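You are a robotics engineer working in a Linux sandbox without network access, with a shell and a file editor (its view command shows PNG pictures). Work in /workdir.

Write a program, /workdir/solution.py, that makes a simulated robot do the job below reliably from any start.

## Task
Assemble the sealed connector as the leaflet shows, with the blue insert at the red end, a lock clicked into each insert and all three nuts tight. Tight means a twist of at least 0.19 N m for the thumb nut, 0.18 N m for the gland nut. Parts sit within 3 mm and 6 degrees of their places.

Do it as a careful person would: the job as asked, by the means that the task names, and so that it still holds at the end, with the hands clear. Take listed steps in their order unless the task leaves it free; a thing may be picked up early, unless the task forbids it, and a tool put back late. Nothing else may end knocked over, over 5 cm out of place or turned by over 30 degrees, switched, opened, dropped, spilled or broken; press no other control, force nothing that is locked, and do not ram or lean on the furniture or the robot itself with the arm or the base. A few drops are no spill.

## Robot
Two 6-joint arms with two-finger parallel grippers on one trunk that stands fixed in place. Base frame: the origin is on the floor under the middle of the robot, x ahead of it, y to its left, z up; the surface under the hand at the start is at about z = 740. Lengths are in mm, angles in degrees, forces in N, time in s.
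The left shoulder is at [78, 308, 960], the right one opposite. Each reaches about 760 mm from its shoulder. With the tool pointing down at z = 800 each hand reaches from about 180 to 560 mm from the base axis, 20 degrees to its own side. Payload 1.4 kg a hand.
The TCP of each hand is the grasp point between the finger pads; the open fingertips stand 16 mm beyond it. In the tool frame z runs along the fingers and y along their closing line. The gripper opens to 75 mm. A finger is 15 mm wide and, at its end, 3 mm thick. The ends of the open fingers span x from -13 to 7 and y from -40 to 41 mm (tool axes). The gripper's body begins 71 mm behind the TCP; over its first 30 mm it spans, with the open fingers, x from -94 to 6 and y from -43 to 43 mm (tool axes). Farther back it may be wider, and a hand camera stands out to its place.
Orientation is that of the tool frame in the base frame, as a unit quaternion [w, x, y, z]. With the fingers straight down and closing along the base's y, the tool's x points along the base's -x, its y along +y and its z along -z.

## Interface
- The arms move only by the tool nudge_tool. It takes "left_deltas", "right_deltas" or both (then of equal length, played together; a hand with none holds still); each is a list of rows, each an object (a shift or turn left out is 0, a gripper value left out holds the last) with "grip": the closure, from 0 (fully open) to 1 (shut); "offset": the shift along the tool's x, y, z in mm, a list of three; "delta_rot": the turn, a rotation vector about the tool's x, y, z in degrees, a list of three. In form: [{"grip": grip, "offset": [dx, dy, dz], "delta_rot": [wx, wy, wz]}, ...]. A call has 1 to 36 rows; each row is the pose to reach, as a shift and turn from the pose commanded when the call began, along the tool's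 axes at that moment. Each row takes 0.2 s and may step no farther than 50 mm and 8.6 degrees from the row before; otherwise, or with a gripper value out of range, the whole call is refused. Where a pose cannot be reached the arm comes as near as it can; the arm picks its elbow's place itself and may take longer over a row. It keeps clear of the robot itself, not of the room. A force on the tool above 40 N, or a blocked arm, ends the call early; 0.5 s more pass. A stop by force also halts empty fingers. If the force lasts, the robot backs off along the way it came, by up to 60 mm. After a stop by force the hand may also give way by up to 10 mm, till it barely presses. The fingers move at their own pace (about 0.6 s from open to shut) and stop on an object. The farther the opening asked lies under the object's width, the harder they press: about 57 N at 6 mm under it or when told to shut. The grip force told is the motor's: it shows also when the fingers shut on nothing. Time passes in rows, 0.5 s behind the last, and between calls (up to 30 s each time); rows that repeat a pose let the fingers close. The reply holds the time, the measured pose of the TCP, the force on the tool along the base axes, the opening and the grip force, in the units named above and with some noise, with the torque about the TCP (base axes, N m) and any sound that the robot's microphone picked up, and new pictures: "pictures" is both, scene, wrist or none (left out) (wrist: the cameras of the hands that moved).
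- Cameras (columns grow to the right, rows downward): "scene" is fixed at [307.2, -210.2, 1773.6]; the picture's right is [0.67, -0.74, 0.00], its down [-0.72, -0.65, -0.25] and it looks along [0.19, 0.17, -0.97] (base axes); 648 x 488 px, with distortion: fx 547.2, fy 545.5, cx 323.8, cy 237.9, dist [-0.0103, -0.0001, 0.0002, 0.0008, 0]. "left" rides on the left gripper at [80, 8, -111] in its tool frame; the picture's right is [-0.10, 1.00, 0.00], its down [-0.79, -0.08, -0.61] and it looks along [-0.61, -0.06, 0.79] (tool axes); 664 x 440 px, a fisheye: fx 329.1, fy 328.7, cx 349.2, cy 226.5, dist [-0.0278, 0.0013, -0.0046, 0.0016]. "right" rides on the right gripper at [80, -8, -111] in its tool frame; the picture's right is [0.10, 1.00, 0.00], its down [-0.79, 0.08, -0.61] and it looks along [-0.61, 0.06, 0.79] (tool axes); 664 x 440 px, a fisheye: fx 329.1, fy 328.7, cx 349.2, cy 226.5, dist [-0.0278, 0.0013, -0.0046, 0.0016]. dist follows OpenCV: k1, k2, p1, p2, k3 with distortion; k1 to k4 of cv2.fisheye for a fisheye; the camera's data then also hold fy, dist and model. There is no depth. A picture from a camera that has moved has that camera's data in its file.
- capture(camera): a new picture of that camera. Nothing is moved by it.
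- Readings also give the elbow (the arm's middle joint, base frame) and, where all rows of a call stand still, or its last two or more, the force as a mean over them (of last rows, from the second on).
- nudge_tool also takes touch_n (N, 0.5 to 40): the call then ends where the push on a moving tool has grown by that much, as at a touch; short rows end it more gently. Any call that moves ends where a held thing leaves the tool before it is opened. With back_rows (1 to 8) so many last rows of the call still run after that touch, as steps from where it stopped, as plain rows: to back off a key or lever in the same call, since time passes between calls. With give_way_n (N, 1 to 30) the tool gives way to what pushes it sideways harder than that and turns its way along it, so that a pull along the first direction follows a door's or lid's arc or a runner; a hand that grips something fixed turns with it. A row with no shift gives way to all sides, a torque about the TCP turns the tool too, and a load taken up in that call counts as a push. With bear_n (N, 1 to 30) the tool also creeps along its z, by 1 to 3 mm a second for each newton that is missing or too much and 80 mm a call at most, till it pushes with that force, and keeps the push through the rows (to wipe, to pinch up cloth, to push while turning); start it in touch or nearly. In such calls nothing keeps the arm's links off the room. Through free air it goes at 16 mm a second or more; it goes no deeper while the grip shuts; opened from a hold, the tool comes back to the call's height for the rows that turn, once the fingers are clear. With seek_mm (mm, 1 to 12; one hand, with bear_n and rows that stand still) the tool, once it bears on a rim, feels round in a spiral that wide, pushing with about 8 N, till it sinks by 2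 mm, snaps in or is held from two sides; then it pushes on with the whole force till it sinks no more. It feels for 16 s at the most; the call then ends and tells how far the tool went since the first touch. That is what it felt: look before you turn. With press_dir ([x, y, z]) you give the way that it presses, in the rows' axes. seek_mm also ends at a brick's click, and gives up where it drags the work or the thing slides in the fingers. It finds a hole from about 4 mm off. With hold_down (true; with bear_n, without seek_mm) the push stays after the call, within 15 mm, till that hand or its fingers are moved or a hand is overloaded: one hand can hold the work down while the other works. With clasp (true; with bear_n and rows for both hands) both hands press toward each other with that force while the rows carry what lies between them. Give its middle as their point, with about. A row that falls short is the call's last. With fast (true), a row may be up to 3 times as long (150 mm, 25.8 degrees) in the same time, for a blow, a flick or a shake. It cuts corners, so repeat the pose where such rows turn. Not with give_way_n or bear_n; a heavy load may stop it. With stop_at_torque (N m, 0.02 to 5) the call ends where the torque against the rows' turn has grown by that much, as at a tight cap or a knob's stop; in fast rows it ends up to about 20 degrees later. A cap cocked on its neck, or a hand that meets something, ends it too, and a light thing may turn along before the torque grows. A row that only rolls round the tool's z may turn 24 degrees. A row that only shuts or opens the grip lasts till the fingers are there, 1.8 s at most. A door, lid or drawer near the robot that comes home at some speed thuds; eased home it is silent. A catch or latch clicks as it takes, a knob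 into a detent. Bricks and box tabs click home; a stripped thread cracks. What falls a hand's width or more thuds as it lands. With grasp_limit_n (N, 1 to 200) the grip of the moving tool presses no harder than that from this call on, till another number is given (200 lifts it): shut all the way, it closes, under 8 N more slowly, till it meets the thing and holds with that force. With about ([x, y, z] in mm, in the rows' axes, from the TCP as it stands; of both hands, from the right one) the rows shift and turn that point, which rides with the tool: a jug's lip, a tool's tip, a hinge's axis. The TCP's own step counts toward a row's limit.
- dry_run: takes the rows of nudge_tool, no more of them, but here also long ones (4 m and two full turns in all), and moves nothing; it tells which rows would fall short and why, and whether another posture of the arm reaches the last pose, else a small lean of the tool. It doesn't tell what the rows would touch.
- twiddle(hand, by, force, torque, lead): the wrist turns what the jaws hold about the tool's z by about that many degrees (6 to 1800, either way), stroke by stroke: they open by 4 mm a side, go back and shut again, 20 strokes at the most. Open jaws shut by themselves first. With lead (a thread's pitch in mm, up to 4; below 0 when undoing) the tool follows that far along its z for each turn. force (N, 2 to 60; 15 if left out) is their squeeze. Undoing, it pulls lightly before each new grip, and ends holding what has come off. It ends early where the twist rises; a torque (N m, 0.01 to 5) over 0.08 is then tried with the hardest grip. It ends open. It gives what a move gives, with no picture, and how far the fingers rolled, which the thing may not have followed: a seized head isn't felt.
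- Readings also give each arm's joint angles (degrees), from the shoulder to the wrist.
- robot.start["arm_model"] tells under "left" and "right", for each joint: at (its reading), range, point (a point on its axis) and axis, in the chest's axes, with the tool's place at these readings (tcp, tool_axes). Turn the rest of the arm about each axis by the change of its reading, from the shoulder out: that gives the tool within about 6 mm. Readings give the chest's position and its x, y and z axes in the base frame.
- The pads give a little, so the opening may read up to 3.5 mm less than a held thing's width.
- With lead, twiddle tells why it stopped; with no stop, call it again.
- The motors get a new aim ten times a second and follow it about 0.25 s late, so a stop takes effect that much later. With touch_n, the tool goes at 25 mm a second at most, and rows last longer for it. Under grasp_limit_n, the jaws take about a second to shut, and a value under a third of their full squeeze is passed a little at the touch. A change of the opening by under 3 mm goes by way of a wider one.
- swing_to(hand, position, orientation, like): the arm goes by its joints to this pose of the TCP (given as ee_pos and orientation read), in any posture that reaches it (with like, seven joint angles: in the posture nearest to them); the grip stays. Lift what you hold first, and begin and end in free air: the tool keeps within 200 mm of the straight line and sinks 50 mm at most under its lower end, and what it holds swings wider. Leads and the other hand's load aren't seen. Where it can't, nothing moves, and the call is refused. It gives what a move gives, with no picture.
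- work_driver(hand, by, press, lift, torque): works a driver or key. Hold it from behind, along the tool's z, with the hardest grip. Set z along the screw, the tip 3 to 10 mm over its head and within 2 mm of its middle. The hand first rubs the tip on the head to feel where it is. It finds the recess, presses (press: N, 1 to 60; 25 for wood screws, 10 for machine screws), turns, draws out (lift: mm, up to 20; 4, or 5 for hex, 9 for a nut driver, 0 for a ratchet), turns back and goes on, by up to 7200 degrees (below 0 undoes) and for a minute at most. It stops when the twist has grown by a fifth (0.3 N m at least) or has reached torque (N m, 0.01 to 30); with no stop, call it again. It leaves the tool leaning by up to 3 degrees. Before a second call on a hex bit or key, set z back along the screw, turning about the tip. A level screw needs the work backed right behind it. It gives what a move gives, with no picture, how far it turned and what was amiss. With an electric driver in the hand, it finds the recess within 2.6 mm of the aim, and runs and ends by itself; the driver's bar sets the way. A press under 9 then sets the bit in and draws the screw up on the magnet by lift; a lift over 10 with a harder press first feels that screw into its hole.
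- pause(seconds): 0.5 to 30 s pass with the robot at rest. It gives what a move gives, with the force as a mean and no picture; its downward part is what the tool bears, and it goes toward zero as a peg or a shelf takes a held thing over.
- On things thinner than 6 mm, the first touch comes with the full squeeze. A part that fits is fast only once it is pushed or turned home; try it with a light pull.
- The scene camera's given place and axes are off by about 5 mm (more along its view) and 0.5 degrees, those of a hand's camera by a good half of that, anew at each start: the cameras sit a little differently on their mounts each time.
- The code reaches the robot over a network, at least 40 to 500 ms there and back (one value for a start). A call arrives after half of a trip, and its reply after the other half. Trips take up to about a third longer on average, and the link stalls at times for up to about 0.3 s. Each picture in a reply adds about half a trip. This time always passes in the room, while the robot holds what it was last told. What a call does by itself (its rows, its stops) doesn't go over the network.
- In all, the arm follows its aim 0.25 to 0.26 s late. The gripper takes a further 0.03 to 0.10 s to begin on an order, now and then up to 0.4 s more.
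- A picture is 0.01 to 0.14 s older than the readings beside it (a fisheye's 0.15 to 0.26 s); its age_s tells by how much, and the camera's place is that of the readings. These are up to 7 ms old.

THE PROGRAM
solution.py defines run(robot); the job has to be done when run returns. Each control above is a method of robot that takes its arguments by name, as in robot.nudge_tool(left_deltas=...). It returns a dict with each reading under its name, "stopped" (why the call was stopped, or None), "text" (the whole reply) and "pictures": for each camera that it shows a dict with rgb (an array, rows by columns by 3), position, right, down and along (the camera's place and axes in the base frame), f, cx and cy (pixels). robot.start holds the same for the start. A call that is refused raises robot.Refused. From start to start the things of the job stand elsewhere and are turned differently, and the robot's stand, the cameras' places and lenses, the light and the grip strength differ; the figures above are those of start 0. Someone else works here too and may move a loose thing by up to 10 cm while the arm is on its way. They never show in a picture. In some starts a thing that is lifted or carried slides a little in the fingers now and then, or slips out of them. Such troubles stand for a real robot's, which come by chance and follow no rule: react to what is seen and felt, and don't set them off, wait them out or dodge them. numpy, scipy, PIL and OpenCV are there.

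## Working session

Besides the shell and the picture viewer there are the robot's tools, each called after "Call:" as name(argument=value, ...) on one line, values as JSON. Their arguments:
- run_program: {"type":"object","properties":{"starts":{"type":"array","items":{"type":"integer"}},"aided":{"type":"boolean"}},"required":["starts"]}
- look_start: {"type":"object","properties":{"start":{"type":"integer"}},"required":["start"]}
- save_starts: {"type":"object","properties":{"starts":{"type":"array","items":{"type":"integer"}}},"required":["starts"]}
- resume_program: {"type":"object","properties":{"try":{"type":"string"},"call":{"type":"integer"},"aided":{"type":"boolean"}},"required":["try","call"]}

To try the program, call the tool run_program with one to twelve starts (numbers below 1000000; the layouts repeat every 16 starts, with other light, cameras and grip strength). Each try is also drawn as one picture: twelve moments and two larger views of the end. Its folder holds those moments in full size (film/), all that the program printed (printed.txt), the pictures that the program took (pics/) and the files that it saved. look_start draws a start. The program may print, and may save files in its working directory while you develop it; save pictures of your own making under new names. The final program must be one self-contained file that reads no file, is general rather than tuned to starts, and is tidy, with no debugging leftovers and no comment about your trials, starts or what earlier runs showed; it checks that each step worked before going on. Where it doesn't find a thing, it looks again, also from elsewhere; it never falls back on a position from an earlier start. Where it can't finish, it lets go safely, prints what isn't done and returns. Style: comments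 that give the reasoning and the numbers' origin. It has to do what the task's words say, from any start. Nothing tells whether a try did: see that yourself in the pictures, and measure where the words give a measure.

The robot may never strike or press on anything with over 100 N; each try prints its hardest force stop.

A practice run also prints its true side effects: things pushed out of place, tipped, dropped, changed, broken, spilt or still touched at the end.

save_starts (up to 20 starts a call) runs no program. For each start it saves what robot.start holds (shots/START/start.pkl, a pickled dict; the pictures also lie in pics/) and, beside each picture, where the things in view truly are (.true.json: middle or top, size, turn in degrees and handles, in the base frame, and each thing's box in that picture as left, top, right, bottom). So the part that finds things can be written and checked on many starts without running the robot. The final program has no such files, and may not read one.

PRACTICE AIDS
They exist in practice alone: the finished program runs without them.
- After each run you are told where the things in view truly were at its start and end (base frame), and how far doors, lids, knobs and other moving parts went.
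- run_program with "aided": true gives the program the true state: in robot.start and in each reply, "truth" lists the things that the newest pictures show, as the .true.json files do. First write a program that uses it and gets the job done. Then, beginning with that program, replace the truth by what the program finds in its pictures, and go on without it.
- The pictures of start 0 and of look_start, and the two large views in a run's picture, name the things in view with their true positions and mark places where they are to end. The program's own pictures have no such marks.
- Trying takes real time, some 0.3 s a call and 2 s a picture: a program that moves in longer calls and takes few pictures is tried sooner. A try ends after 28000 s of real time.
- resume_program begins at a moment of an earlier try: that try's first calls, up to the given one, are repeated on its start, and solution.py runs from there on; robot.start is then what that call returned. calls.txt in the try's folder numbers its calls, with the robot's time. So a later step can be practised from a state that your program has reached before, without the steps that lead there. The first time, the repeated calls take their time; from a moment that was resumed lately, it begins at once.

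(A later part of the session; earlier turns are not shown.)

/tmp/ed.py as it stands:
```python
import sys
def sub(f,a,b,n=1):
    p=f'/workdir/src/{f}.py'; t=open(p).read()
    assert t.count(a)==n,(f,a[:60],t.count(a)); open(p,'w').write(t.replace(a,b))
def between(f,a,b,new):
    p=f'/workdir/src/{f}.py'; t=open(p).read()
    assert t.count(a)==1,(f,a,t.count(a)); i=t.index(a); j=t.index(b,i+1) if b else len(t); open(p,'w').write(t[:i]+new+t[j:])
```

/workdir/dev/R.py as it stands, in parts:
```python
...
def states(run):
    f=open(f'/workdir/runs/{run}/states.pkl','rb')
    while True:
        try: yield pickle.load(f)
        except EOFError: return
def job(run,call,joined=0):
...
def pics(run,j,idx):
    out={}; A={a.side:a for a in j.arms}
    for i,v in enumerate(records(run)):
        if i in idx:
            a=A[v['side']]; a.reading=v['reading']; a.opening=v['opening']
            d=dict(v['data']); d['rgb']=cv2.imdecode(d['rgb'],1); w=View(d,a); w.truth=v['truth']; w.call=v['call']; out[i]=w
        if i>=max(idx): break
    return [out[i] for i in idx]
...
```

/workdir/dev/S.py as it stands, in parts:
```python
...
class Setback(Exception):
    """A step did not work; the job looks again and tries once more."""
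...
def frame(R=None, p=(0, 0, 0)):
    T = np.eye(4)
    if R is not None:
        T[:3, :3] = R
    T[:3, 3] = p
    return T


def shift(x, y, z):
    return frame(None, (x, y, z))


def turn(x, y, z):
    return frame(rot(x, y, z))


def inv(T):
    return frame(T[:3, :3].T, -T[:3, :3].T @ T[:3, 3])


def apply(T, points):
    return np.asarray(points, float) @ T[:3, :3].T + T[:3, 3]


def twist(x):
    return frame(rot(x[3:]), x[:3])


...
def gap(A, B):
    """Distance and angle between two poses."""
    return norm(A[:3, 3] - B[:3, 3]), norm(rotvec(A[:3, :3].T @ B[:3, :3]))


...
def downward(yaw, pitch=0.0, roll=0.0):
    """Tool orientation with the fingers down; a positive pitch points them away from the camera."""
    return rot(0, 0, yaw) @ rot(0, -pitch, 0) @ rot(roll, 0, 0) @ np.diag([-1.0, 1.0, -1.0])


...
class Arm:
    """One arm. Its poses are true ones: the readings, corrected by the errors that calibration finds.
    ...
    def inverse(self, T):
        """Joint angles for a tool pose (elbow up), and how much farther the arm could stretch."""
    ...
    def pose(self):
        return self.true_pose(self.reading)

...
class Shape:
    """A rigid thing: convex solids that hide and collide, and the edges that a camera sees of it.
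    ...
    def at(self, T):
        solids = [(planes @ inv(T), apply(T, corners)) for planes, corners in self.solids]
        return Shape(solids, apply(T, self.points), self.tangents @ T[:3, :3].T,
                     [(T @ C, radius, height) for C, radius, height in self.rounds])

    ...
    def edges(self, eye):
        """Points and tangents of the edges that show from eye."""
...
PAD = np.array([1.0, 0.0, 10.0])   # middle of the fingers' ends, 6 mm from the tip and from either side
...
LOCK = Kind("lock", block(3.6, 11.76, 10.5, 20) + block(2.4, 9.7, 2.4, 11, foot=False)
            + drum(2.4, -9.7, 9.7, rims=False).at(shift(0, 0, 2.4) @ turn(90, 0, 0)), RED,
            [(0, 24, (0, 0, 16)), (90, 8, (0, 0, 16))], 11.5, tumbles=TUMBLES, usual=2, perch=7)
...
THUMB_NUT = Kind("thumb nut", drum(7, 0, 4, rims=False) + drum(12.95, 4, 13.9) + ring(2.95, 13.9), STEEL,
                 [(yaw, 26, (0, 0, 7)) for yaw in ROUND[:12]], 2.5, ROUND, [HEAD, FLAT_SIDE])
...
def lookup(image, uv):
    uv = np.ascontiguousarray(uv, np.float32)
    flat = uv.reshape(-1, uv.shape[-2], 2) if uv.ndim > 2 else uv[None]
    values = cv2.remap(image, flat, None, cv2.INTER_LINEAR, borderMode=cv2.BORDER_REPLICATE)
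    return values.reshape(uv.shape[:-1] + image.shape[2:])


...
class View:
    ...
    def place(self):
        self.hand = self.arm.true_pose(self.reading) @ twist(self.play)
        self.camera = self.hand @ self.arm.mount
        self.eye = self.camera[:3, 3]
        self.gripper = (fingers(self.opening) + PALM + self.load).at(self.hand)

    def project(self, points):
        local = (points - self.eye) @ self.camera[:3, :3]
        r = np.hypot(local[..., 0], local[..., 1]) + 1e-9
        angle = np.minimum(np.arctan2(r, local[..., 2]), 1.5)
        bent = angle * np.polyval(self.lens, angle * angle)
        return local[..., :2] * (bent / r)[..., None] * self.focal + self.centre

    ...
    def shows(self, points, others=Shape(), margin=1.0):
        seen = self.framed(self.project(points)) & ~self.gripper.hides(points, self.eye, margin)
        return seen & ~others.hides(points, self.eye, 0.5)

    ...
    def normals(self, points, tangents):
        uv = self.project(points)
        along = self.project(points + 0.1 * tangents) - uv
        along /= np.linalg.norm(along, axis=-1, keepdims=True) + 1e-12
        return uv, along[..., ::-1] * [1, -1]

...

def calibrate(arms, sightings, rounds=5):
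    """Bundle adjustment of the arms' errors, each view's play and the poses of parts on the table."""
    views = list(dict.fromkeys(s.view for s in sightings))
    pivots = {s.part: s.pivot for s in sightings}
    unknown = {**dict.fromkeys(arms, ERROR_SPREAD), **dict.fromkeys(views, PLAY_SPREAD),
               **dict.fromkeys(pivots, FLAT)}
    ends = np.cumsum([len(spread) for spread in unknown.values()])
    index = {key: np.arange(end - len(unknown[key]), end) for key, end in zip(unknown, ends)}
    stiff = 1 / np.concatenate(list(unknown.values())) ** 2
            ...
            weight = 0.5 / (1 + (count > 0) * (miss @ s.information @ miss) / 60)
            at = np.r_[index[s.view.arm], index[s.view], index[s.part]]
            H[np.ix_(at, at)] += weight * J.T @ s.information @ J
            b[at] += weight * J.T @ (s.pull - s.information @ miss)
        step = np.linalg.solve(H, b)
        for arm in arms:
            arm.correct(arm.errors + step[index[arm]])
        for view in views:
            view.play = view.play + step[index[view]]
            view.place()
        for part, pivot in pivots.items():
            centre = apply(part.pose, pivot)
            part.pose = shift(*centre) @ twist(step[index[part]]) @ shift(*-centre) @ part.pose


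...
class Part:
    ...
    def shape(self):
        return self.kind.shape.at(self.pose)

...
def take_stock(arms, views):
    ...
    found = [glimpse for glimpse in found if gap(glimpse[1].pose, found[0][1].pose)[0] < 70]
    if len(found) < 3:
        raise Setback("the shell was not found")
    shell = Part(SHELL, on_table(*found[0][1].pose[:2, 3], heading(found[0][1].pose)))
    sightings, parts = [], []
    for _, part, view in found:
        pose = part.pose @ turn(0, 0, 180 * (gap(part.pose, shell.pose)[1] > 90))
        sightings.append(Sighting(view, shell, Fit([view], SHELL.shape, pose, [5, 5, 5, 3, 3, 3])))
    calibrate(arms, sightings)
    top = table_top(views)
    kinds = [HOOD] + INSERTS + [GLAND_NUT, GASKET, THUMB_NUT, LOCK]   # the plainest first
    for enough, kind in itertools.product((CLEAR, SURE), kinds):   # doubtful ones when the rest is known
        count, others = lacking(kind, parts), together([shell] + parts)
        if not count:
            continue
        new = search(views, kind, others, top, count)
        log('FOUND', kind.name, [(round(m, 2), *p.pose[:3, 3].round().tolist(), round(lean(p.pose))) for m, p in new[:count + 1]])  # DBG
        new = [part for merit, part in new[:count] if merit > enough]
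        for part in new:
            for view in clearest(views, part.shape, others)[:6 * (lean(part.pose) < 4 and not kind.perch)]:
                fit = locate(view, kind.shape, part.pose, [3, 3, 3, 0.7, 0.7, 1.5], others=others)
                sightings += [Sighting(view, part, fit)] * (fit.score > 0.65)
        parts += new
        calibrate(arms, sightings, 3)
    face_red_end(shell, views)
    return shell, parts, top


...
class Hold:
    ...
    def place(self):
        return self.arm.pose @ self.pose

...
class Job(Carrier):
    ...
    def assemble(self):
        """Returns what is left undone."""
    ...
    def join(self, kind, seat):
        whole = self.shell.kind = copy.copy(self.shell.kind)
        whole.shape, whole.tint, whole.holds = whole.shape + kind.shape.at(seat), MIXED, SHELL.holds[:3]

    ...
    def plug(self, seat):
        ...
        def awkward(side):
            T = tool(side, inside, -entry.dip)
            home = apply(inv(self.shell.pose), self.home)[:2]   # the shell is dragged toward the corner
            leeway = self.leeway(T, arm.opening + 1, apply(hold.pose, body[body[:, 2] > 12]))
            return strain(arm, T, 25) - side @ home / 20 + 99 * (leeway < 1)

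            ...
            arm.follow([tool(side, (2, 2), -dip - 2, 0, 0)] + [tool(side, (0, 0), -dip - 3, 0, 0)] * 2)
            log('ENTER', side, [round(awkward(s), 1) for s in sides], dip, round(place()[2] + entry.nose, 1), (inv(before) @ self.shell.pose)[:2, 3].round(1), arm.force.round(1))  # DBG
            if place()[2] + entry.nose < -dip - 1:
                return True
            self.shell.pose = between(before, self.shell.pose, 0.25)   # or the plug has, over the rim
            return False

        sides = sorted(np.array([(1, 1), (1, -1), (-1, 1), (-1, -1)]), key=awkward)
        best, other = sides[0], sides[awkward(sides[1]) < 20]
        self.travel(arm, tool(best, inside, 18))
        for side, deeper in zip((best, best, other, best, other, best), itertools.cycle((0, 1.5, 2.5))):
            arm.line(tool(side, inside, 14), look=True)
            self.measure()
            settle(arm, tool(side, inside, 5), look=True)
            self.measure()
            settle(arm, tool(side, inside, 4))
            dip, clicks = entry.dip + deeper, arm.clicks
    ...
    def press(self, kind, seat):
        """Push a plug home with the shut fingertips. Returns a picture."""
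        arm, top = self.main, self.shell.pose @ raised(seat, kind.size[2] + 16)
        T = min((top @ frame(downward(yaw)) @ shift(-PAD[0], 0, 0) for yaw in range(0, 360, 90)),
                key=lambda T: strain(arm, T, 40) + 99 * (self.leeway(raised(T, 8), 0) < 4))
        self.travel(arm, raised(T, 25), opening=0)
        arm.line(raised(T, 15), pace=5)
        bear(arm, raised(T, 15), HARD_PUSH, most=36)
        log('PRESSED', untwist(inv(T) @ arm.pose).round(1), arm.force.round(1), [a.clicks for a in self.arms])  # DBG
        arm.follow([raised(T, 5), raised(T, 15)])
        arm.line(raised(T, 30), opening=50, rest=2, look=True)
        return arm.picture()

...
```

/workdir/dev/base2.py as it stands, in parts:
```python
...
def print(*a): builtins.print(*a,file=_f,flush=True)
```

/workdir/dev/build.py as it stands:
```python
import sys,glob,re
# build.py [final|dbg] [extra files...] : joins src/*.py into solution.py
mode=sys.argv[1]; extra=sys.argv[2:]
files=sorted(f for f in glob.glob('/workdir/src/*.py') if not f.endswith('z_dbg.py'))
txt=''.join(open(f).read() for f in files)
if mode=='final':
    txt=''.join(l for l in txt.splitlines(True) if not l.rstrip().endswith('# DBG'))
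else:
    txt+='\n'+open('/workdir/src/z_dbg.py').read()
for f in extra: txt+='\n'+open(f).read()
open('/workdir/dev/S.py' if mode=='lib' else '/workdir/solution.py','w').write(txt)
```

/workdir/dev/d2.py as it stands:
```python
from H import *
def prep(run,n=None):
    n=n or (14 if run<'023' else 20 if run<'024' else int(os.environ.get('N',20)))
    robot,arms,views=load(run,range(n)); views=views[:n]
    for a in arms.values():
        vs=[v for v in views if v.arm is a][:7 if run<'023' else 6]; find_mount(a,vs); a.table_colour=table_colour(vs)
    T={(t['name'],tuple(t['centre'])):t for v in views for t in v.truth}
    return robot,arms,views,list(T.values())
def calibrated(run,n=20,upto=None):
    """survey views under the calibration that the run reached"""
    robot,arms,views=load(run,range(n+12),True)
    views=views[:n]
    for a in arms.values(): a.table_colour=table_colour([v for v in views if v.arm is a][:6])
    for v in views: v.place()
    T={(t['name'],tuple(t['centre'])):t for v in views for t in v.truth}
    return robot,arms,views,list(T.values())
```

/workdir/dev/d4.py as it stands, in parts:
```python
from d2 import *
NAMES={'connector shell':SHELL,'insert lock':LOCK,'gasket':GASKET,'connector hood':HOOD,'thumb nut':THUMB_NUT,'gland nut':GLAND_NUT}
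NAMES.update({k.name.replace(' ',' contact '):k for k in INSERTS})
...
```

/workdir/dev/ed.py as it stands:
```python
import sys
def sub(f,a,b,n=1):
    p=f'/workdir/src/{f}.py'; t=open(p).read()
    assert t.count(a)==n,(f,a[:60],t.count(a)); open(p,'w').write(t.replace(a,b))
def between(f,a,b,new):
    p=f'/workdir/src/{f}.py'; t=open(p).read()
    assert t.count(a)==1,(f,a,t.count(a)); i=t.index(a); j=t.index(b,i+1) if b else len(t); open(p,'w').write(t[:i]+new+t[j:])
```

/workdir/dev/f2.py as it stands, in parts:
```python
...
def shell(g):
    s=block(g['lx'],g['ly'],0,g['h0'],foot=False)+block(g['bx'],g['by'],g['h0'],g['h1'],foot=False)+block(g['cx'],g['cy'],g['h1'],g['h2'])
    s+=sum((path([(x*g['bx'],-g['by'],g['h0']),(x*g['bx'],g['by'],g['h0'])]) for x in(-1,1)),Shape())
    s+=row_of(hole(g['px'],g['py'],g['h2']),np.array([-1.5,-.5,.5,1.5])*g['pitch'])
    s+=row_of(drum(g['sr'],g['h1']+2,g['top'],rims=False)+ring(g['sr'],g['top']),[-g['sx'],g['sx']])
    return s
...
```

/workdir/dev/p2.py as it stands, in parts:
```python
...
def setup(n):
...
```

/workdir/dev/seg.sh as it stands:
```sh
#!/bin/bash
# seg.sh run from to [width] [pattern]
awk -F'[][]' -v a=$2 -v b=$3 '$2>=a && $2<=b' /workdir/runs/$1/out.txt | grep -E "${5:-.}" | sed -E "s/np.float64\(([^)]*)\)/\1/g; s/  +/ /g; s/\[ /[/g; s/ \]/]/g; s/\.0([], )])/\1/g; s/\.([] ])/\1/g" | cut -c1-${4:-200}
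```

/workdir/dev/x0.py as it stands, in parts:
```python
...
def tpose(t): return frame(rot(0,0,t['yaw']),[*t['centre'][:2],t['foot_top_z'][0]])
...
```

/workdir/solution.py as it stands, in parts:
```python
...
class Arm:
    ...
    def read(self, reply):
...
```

View /tmp/a.png

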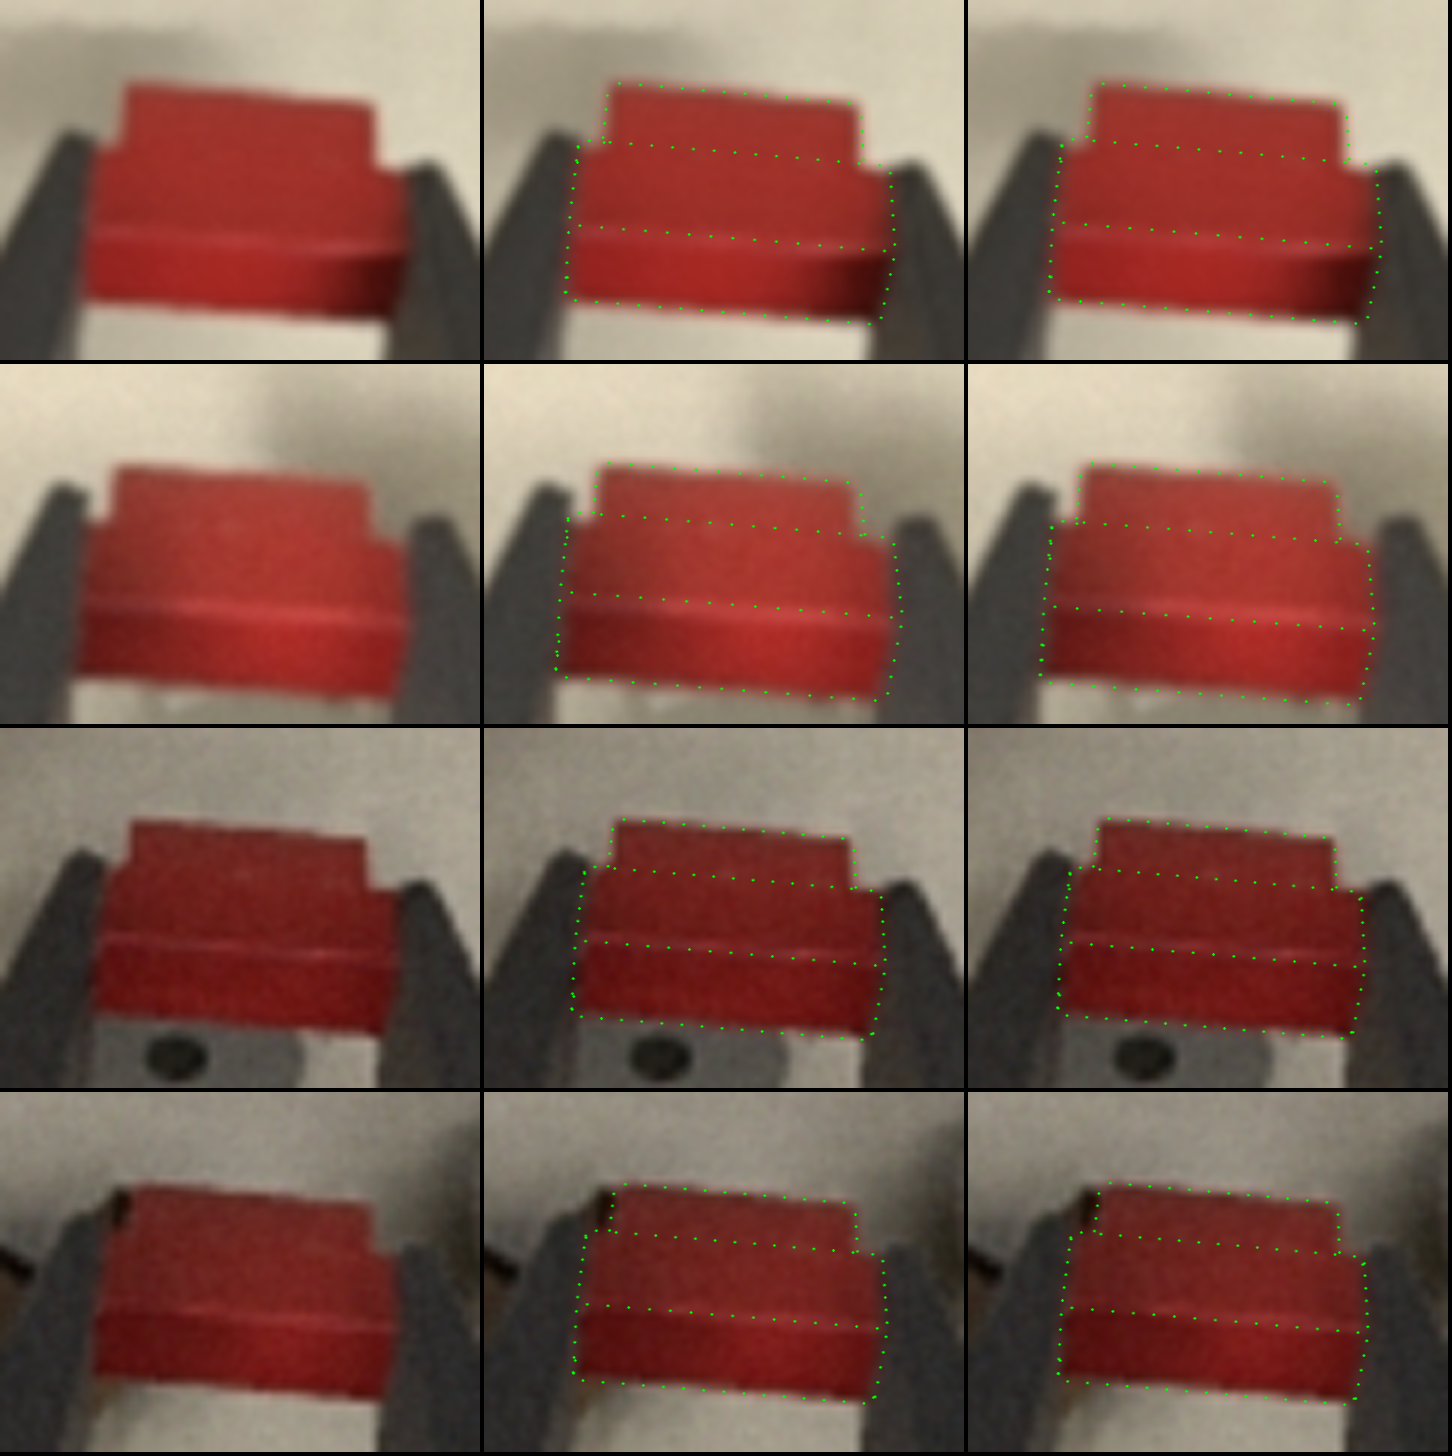

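```bash
cd /workdir/dev; sleep 5; grep -v MOUNT /tmp/d8.txt; ./seg.sh 032_start31 0 16 170 | grep -v 'view' | head -20; python -c "
import cv2,numpy as np
a,b=cv2.imread('/tmp/a31.png'),cv2.imread('/tmp/a18.png'); w=max(a.shape[1],b.shape[1]); cv2.imwrite('/tmp/b.png',cv2.resize(np.vstack([np.pad(x,((0,0),(0,w-x.shape[1]),(0,0))) for x in (a,b)]),None,fx=.7,fy=.7,interpolation=3))"
```

```text
white contact insert [326.0, 2.0, 758.0] 0 99
   8 right 0.96 0.88 [-0.5 -0.3  1.5]
   7 right 0.78 0.84 [10.1  7.   3.8]
   1 left 0.14 -0.02 [12.2 -1.5  0.7]
   2 left 0.69 0.4 [-0.5  0.4  0.2]
thumb nut [292.0, -343.0, 747.0] 0 172
   6 right 0.05 -0.21 [-8.2  1.2 -0.4]
   18 left 0.61 0.34 [-0.3 -0.1  0.9]
   2 left 0.71 0.55 [-0.6 -1.1  0.8]
   0 left 0.48 0.51 [ 2.2  2.1 -5.1]
[0] TASK find the parts 0
[1] r 13 at [270.3 -431.4 984.9] err [0.3 -1.4 -0.1 -0.3 0.2 0] F [0.2 -0.3 0.5] w 75 
[2] l 13 at [332.7 212.7 900.9] err [-0.8 0.6 -0.2 -0.1 -0.1 -0.3] F [-1.1 0.2 -0] w 75 
[3] l 10 at [290.7 40.4 901.6] err [1.6 -1.1 0.1 -0.1 0.2 0.3] F [-1.3 1.3 -0.4] w 75 
[4] l 9 at [419.4 71.9 899.4] err [-0.3 0.7 0.7 0.1 0.1 0] F [-0.4 0.6 -0.2] w 75 
[5] l 10 at [440.4 229.6 900.7] err [0.4 0.2 -0.8 0.3 -0.1 -0.1] F [0.3 0.3 0.2] w 75 
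[6] l 7 at [516.8 230.8 895.7] err [-0.1 -0.2 0.2 -0.1 0.2 -0.1] F [-2.3 0.5 -0.4] w 75 
[7] l 10 at [515.4 63.8 892.5] err [0.5 0.2 1.4 -0.2 -0.2 0.2] F [-2.1 0.7 -0.1] w 75 
[8] l 18 at [271.8 429.7 984.9] err [1.8 -0.3 -0.1 0.2 -0.1 0.2] F [0.8 -0.5 -0.4] w 75 
[9] l 1 at [271.8 429.7 984.9] err [1.8 -0.3 -0.1 0.2 -0.1 0.2] F [0.8 0.4 0.5] w 75 
[10] r 12 at [340 -201.2 904.7] err [-0.2 2.4 2.7 0.3 -0.3 0.1] F [-1.6 -0.2 -0.2] w 75 
[11] r 10 at [310.1 -44.9 901.9] err [0.6 -0.1 -0.5 0.1 0.1 -0] F [-1.7 -1.3 -0.5] w 75 
[12] r 8 at [419.7 -60.8 898.3] err [-1.3 -1.2 -1.4 -0 -0 -0.2] F [0.4 0.3 -0.1] w 75 
[13] r 10 at [432.8 -218.8 902.8] err [2 0.3 0.4 -0.1 -0.1 -0.2] F [1.6 0.1 0.2] w 75 
[14] r 7 at [500.8 -206.7 899.1] err [-0.7 1.2 2.6 0.1 0.3 0.2] F [-1.6 -0.1 -0] w 75 
[15] r 9 at [509.6 -80.8 892] err [-0.1 -0.5 -0.1 -0.1 0 0.1] F [-1.9 -0.7 -0.2] w 75 
[16] r 14 at [472.2 -45.8 862.5] err [0.2 -0.3 -2.5 -0 -0.5 0.1] F [1.7 0.8 -0.1] w 75 
```

View /tmp/b.png

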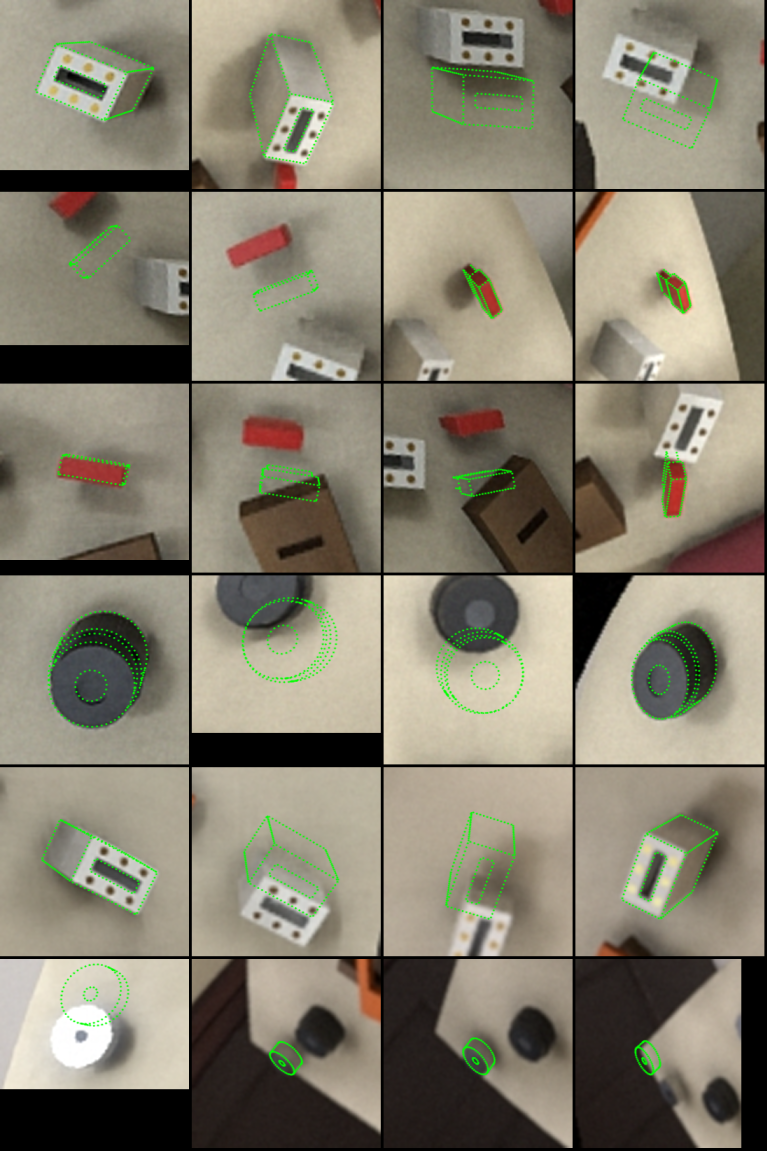

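```bash
cd /workdir/dev; export OMP_NUM_THREADS=1; cat > d9.py <<'E'
from R import *
from d4 import NAMES
for run in sys.argv[1:]:
    s=next(states(run)); j=job(run,s['call']); V=pics(run,j,list(range(20)))
    T={(t['name'],tuple(t['centre'])):t for v in V for t in v.truth}.values()
    sh=[t for t in T if t['name']=='connector shell'][0]; off=np.r_[j.shell.pose[:2,3]-sh['centre'][:2],0]
    whole=sum((NAMES[t['name']].shape.at(shift(*off)@tpose(t)) for t in T if t['name'] in NAMES and t['tilt']<3 and 'gasket' not in t['name']),Shape())
    out=[]
    for i,v in enumerate(V):
        C=v.camera; A=[(a,b) for a in np.arange(-7,7.1,.35) for b in np.arange(-2.1,2.2,.35)]
        p,t=whole.edges(v.eye); ok=np.flatnonzero(v.shows(p)); ok=ok[::1+len(ok)//500]; c,s_=v.normals(p[ok],t[ok])[1].T
        sc=[]
        for a,b in A:
            f=lookup(v.crests,v.project(apply(C@turn(a,b,0)@inv(C),p[ok]))); sc.append((f[:,0]*(c*c-s_*s_)+f[:,1]*2*c*s_).mean())
        a,b=A[np.argmax(sc)]; q=v.arm.inverse(v.reading)[0]; link=q[1]+q[2]+q[3]-180
        out.append(f'{v.arm.side[0]}{link:.0f}:{a:.1f}'+('?' if max(sc)<.25 else ''))
    print(run[-2:],' '.join(out).replace(':-0.0',':0').replace(':0.0',':0'),'| e3',[round(a.errors[3],1) for a in j.arms],flush=True)
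E
(python d9.py 032_start{16,17,18,20,22} > /tmp/d9a.txt 2>&1 &); sleep 2; python d9.py 032_start{26,27,28,30,31}; sleep 3; cat /tmp/d9a.txt
```

```text
26 l10:0.7 l5:0 l-5:0 l5:0.7 l-10:0.3 l-15:0 r10:0.3 r5:0 r-5:0 r5:0.3 r-10:0 r-15:-0.4 r-0:0 r0:0 r1:0 r0:0 l-10:0 l-9:-0.7 l-10:0 l-10:0 | e3 [np.float64(2.1), np.float64(-1.0)]
27 l10:0.7 l5:0 l-5:0 l5:0.7 l-10:0.3 l-15:0 r10:0.3 r5:0.3 r-5:0 r5:0.7 r-10:0 r-15:0 r0:0 r-4:0 r-4:-0.4 r0:0 l-15:0 l-14:-0.4 l-15:-0.4 l-15:0 | e3 [np.float64(2.1), np.float64(1.9)]
28 l10:0.7 l5:0.3 l-5:0 l5:0.3 l-10:0 l-15:0 r9:0.3 r5:0.3 r-5:0 r5:0.3 r-10:0 r-15:0 r-15:0 r-14:0 r-14:-0.4 r-15:0 l-20:0.3 l-23:-0.4 l-25:0 l-25:0 | e3 [np.float64(2.9), np.float64(-0.4)]
30 l10:0.7 l5:0 l-5:0 l5:0.7 l-10:0.3 l-15:0 r9:0.3 r5:0 r-5:0 r5:0.3 r-10:0 r-15:0 r-15:0 r-15:0 r-15:-0.4 r-9:0 l-15:0 l-18:-0.7 l-16:-0.4 l-19:0 | e3 [np.float64(2.6), np.float64(-1.5)]
31 l10:0.3 l5:0.3 l-5:0 l5:0.3 l-10:0.3 l-15:0 r10:0.7 r5:0.3 r-5:0 r5:0.3 r-10:0 r-15:0 r-5:0.3 r-4:0 r-4:0 r0:0 l-10:0 l-9:0 l-10:-0.4 l-11:0 | e3 [np.float64(-1.9), np.float64(-2.6)]
16 l10:0.7 l5:0 l-5:0 l5:0.7 l-10:0.3 l-15:0 r10:0.3 r5:0 r-5:-0.4 r5:0.3 r-10:0.3 r-15:0 r-15:0 r-15:0 r-14:0 r-9:0 l-25:0 l-24:-0.4 l-25:0 l-25:0 | e3 [np.float64(-0.5), np.float64(-2.8)]
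17 l10:0.3 l5:0 l-5:0 l5:0.7 l-10:0.3 l-15:0 r10:0.3 r5:0.3 r-5:0 r5:0.3 r-10:0 r-15:0 r-15:0.3 r-15:0 r-14:-0.4 r-15:0 l-10:0 l-9:-0.4 l-10:0 l-10:0 | e3 [np.float64(2.1), np.float64(3.1)]
18 l10:1.0 l5:0.7 l-5:0.3 l5:1.0 l-10:0.3 l-15:-0.4 r10:0.7 r5:0.3 r-5:0 r5:0.7 r-10:0 r-15:0 r-10:0 r-10:0 r-9:-0.4 r-5:0 l-15:0 l-18:-0.4 l-20:0 l-19:0 | e3 [np.float64(6.5), np.float64(3.0)]
20 l10:0.7 l5:0.3 l-5:0 l5:0.7 l-10:0.3 l-15:0 r10:0.3 r5:0.3 r-5:0 r5:0.7 r-10:0 r-15:0 r-5:0 r-5:0 r-4:0 r-5:0 l-15:0 l-18:-0.4 l-15:0 l-15:0 | e3 [np.float64(0.3), np.float64(0.9)]
22 l10:0.7 l5:0 l-5:0 l5:0.7 l-10:0.3 l-15:0 r10:0.3 r5:0.3 r-5:0 r5:0.7 r-10:0 r-15:0 r-10:0 r-10:0 r-10:0 r-10:0 l-20:0 l-19:-0.4 l-20:0 l-20:0 | e3 [np.float64(-0.2), np.float64(-0.6)]
```

```bash
cd /workdir/dev; export OMP_NUM_THREADS=1; cat > x4.py <<'E'
from ed import *
sub('f_calib','''def calibrate(arms, sightings, rounds=5):''','''def calibrate(arms, pictures, sightings, rounds=5):''')
sub('f_calib','''            view.play = view.play + step[index[view]]
            view.place()
''','''            view.play = view.play + step[index[view]]
        for view in pictures:
            view.place()
''')
sub('g_find','calibrate(arms, sightings)','calibrate(arms, views, sightings)')
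sub('g_find','calibrate(arms, sightings, 3)','calibrate(arms, views, sightings, 3)')
E
python x4.py; grep -n "calibrate(" ../src/*.py; (python d4.py 032_start29 032_start18 032_start28 > /tmp/d4a.txt 2>&1 &); sleep 3; python d4.py 032_start31 032_start25 032_start22 > /tmp/d4b.txt 2>&1; sleep 20; cat /tmp/d4a.txt /tmp/d4b.txt | cut -c1-230
```

```text
../src/f_calib.py:51:def calibrate(arms, pictures, sightings, rounds=5):
../src/g_find.py:229:    calibrate(arms, views, sightings)
../src/g_find.py:244:        calibrate(arms, views, sightings, 3)
032_start29 13 med [10.4  0.2  0.3  0. ] bad [] miss [] 64
    top [ 240. -226.] 558.0    hoo:0.94 blu:0.96 whi:0.9 gre:0.96 yel:0.92 gla:0.8,0.4 gas:0.92 thu:0.92,0.91 loc:0.91,0.87,0.85,0.8,0.6
032_start18 13 med [13.8  0.1  0.2  0. ] bad [] miss [] 85
    top [ 236. -374.] 558.0    hoo:0.94 blu:0.94 whi:0.88 gre:0.91 yel:0.98 gla:0.76,0.32 gas:0.91 thu:0.89,0.69,0.51 loc:0.82,0.81,0.79,0.76,0.41 thu:0.7,0.48
032_start28 13 med [3.9 0.2 0.3 0. ] bad [('lock', 8.0, 7.0, 0.0, 0.0)] miss [] 83
    top [ 248. -324.] 558.0    hoo:0.93 blu:0.94 whi:0.85,0.24 gre:0.92 yel:0.95 gla:0.72,0.34 gas:0.96 thu:0.79,0.76,0.56 loc:0.87,0.82,0.82,0.79 gla:0.71,0.26
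032_start31 13 med [13.6  0.2  0.2  0.1] bad [] miss [] 64
    top [ 264. -270.] 558.0    hoo:0.91 blu:0.99 whi:0.88 gre:0.96 yel:0.98 gla:0.79,0.43 gas:0.96 thu:0.91,0.9 loc:0.93,0.82,0.82,0.77,0.51
032_start25 13 med [4.7 0.2 0.2 0.1] bad [] miss [] 80
    top [ 248. -270.] 558.0    hoo:0.94 blu:0.98 whi:0.92 gre:0.93 yel:0.95 gla:0.7,0.38 gas:0.96 thu:0.91,0.86 loc:0.9,0.82,0.82,0.72,0.5 gla:0.71,0.28
032_start22 13 med [4.7 0.2 0.1 0.1] bad [] miss [] 77
    top [ 252. -328.] 558.0    hoo:0.93 blu:0.94 whi:0.95 gre:0.96 yel:0.97 gla:0.79,0.3 gas:0.95 thu:0.85,0.85,0.59 loc:0.87,0.85,0.84,0.8,0.16
```

```bash
cd /workdir/dev; export OMP_NUM_THREADS=1; cat > x5.py <<'E'
from ed import *
sub('k_job','best, other = sides[0], sides[awkward(sides[1]) < 20]','best, other = sides[0], sides[1 if awkward(sides[1]) < 20 else 0]')
sub('k_job','''        T = min((top @ frame(downward(yaw)) @ shift(-PAD[0], 0, 0) for yaw in range(0, 360, 90)),
''','''        yaws = range(0, 360, 90 if kind is LOCK else 180)   # lengthwise the tips would enter an insert's slot
        T = min((top @ frame(downward(yaw)) @ shift(-PAD[0], 0, 0) for yaw in yaws),
''')
E
python x5.py; cat > smoke.py <<'E'
# the whole job on a kinematic stand-in: finds Python errors only
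import sys; A0=sys.argv[1:]; sys.argv=sys.argv[:1]
from p2 import *
from scipy.spatial.transform import Rotation
class Kin(Fake):
    class Refused(Exception): pass
    def nudge_tool(s,**k):
        side='left' if 'left_deltas' in k else 'right'; rows=k[side+'_deltas']; arm=s.arms[side]; s.calls+=1
        P=np.eye(4)
        for r in rows:
            Q=twist(np.r_[r['offset'],r['delta_rot']]); d,a=gap(P,Q); P=Q
            if d>50*(1+2*k.get('fast',0)) or a>(24 if 'stop_at_torque' in k else 8.6*(1+2*k.get('fast',0))): raise s.Refused('step')
        T=arm.aim@P; x,y,z,w=Rotation.from_matrix(T[:3,:3]).as_quat(); o=arm.opening
        if 'grip' in rows[-1]: o=75*(1-rows[-1]['grip']); o=o or s.width
        heard='heard: snap' if rng.random()<.05 else ''
        return {side+'_orientation':[w,x,y,z],side+'_ee_pos':T[:3,3],side+'_grip_width':o,side+'_wrist_force':[0,0,rng.choice([0,0,0,30])],side+'_ft_torque':[0,0,rng.choice([0,.6])],'text':heard,'stopped':'x' if 'stop_at_torque' in k and rng.random()<.3 else None,'pictures':{}}
class J(Job):
    def survey(s): pass
    def look(s,arm,point,*a): return [None]
    def watch(s,*a): pass
    def measure(s): pass
    def see_shell(s,*a,**k): pass
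    def confirm(s,*a): return True
    def pick(s,part,move): robot.width=move.grip.width-1 if move.grip else 0; return Job.pick(s,part,move)
    def screw(s,kind,seat): robot.width=kind.size[0]-1; return Job.screw(s,kind,seat)
    def inspect(s,views,kind,seat,likely=0):
        list(views)
        if rng.random()<.15: raise Setback('smoke')
        return likely+rng.choice([0,0,0,2,4]+[-10]*(kind is THUMB_NUT))
Arm.picture=lambda s:None
rng=np.random.default_rng(int(A0[0])); n=int(A0[1])
d=setup(n); robot=Kin(d.arms[0].robot.start); robot.calls=0; j=J(robot); robot.arms={a.side:a for a in j.arms}
j.shell,j.parts,j.top,j.clutter,j.main,j.home=d.shell,d.parts,d.top,d.clutter,j.arms[1],d.shell.pose[:3,3]
S.log=lambda *a:(print(a[-1]) if a[0]=='SETBACK' and a[-1] else 0); S.snapshot=lambda j:0; S.extra=lambda r:''; S.truth=lambda *a:''
print(j.assemble(),robot.calls)
E
(timeout 280 python smoke.py 1 4 > /tmp/s1.txt 2>&1 &); sleep 2; timeout 280 python smoke.py 2 7 2>&1 | tail -30; sleep 5; tail -30 /tmp/s1.txt; python -m pyflakes S.py 2>&1 | head
```

```text
fit the yellow insert: smoke
fit the hood: smoke
tighten the thumb nut: the thumb nut does not get tight at its seat
tighten the thumb nut: the thumb nut does not get tight at its seat
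tighten the thumb nut: the thumb nut does not get tight at its seat
tighten the thumb nut: smoke
tighten the thumb nut: the thumb nut does not get tight at its seat
tighten the thumb nut: the thumb nut does not get tight at its seat
tighten the thumb nut: the thumb nut does not get tight at its seat
fit the gland nut: smoke
tighten the gland nut: smoke
[] 850
python3.13: No module named pyflakes
```

```bash
cat /tmp/s1.txt | tail -20; cd /workdir/dev; ls; pgrep -af python | head; wc -l /workdir/src/*.py
```

```text
fit the blue insert: smoke
fit the green insert: smoke
fit the yellow insert: smoke
fit the lock: the lock stands 4 mm too high
tighten the thumb nut: the thumb nut does not get tight at its seat
tighten the thumb nut: the thumb nut does not get tight at its seat
tighten the gland nut: the gland nut does not get tight at its seat
tighten the gland nut: smoke
tighten the gland nut: the gland nut does not get tight at its seat
tighten the gland nut: smoke
tighten the gland nut: the gland nut does not get tight at its seat
tighten the gland nut: smoke
[] 958
H.py
R.py
S.py
base.py
base2.py
build.py
c1.py
cal.pkl
conv.py
d1.py
d2.py
d3.py
d4.py
d5.py
d6.py
d7.py
d8.py
d9.py
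e1.py
e10.py
e2.py
e3.py
e4.py
e5.py
e6.py
e7.py
e8.py
e9.py
ed.py
f1.py
f2.py
f3.py
f4.py
f5.py
f6.py
f7.py
f8.py
g1.py
g2.py
g3.py
g4.py
g5.py
k1.py
k2.py
k3.py
k4.py
k5.py
k6.py
kin0.py
lay.py
lay2.py
lg.sh
mk.sh
p1.py
p2.py
parts0.py
seg.sh
show.py
smoke.py
st1.py
t1.py
t2.py
t3.py
t4.py
t5.py
view.py
vis0.py
w1.py
w2.py
w3.py
x0.py
x1.py
x10.py
x11.py
x12.py
x2.py
x3.py
x4.py
x5.py
x6.py
x7.py
x8.py
x9.py
x_probe.py
x_survey.py
y1.py
   108 /workdir/src/a_geom.py
   177 /workdir/src/b_arm.py
   127 /workdir/src/c_model.py
   100 /workdir/src/d_parts.py
   275 /workdir/src/e_view.py
    84 /workdir/src/f_calib.py
   246 /workdir/src/g_find.py
   142 /workdir/src/h_plan.py
   143 /workdir/src/i_look.py
   274 /workdir/src/j_carry.py
   407 /workdir/src/k_job.py
    40 /workdir/src/z_dbg.py
  2123 total
```

```bash
cd /workdir/dev; export OMP_NUM_THREADS=1; python build.py dbg; python -c "
import ast;ast.parse(open('/workdir/solution.py').read())"; wc /workdir/solution.py; grep -n truth /workdir/solution.py | head; mkdir -p /tmp/src_033; cp /workdir/src/*.py /tmp/src_033/
```

```text
  2124  13538 106888 /workdir/solution.py
1585:        log('CONFIRM', part.kind.name, round(merit, 2), untwist(inv(part.pose) @ pose).round(1), truth(view, part))  # DBG
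1865:                log('INSPECT', kind.name, round(fit.score, 2), fit.seen, untwist(inv(shell.pose @ seat) @ fit.pose).round(1), truth(view, Part(kind, fit.pose)))  # DBG
2099:        pickle.dump(dict(data=d, side=arm.side, reading=arm.reading, opening=arm.opening, errors=arm.errors.copy(), mount=arm.mount.copy(), truth=arm.robot.truth, call=_calls[0]), f)
2102:        s.r = r; s.start = r.start; s.Refused = r.Refused; s.truth = r.start.get('truth')
2108:            s.truth = r.get('truth', s.truth)
2112:def truth(view, part):
2113:    T = [t for t in view.arm.robot.truth or [] if part.kind.name.split()[0] in t['name'] and (part.kind.name != 'gasket' or t['name'] == 'gasket')]
```

```bash
cat /workdir/src/z_dbg.py
```

```text
import pickle, time, traceback, os
_out = open('out.txt', 'w') if not os.environ.get('OFFLINE') else None
_t0 = time.time(); _views = []; _calls = [0]
np.set_printoptions(suppress=True, linewidth=200)
def log(*a):
    print(f'[{_calls[0]}]', *a, file=_out, flush=True)
_plain = ('_ee_pos', '_orientation', '_wrist_force', '_ft_torque', '_grip_width', '_gripper_force', '_joint angles', '_elbow', 'chest ', 'time_s', 'mean force', 'joints allow')
def extra(r):
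    return ' | '.join(l[:330] for l in r['text'].split('\n') if not any(k in l.split(':')[0] for k in _plain))
def keep(view, arm):
    d = dict(view.data); d['rgb'] = cv2.imencode('.png', d['rgb'])[1]
    log('view', len(_views))
    _views.append(1)
    with open('views.pkl', 'ab') as f:
        pickle.dump(dict(data=d, side=arm.side, reading=arm.reading, opening=arm.opening, errors=arm.errors.copy(), mount=arm.mount.copy(), truth=arm.robot.truth, call=_calls[0]), f)
class Spy:
    def __init__(s, r):
        s.r = r; s.start = r.start; s.Refused = r.Refused; s.truth = r.start.get('truth')
        pickle.dump(r.start, open('start.pkl', 'wb'))
    def __getattr__(s, n):
        def f(**k):
            _calls[0] += 1
            r = getattr(s.r, n)(**k)
            s.truth = r.get('truth', s.truth)
            return r
        return f

def truth(view, part):
    T = [t for t in view.arm.robot.truth or [] if part.kind.name.split()[0] in t['name'] and (part.kind.name != 'gasket' or t['name'] == 'gasket')]
    if not T: return ''
    t = min(T, key=lambda t: norm(np.array(t['centre']) - part.middle))
    return f"TRUE {t['centre']} yaw {t['yaw']} tilt {t['tilt']} foot {t['foot_top_z'][0]}"


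def snapshot(j):
    if _out is None or j.shell is None: return
    with open('states.pkl', 'ab') as f:
        pickle.dump(dict(call=_calls[0], shell=j.shell.pose, parts=[(p.kind.name, p.pose) for p in j.parts], hold=j.hold and (j.hold.part.kind.name, j.hold.pose),
                         clutter=cv2.imencode('.png', j.clutter.astype(np.uint8))[1], top=cv2.imencode('.png', j.top.astype(np.uint8))[1], main=j.main and j.main.side, failed=list(j.failed),
                         errors=[a.errors for a in j.arms], mount=[a.mount for a in j.arms], colour=[a.table_colour for a in j.arms]), f)
```

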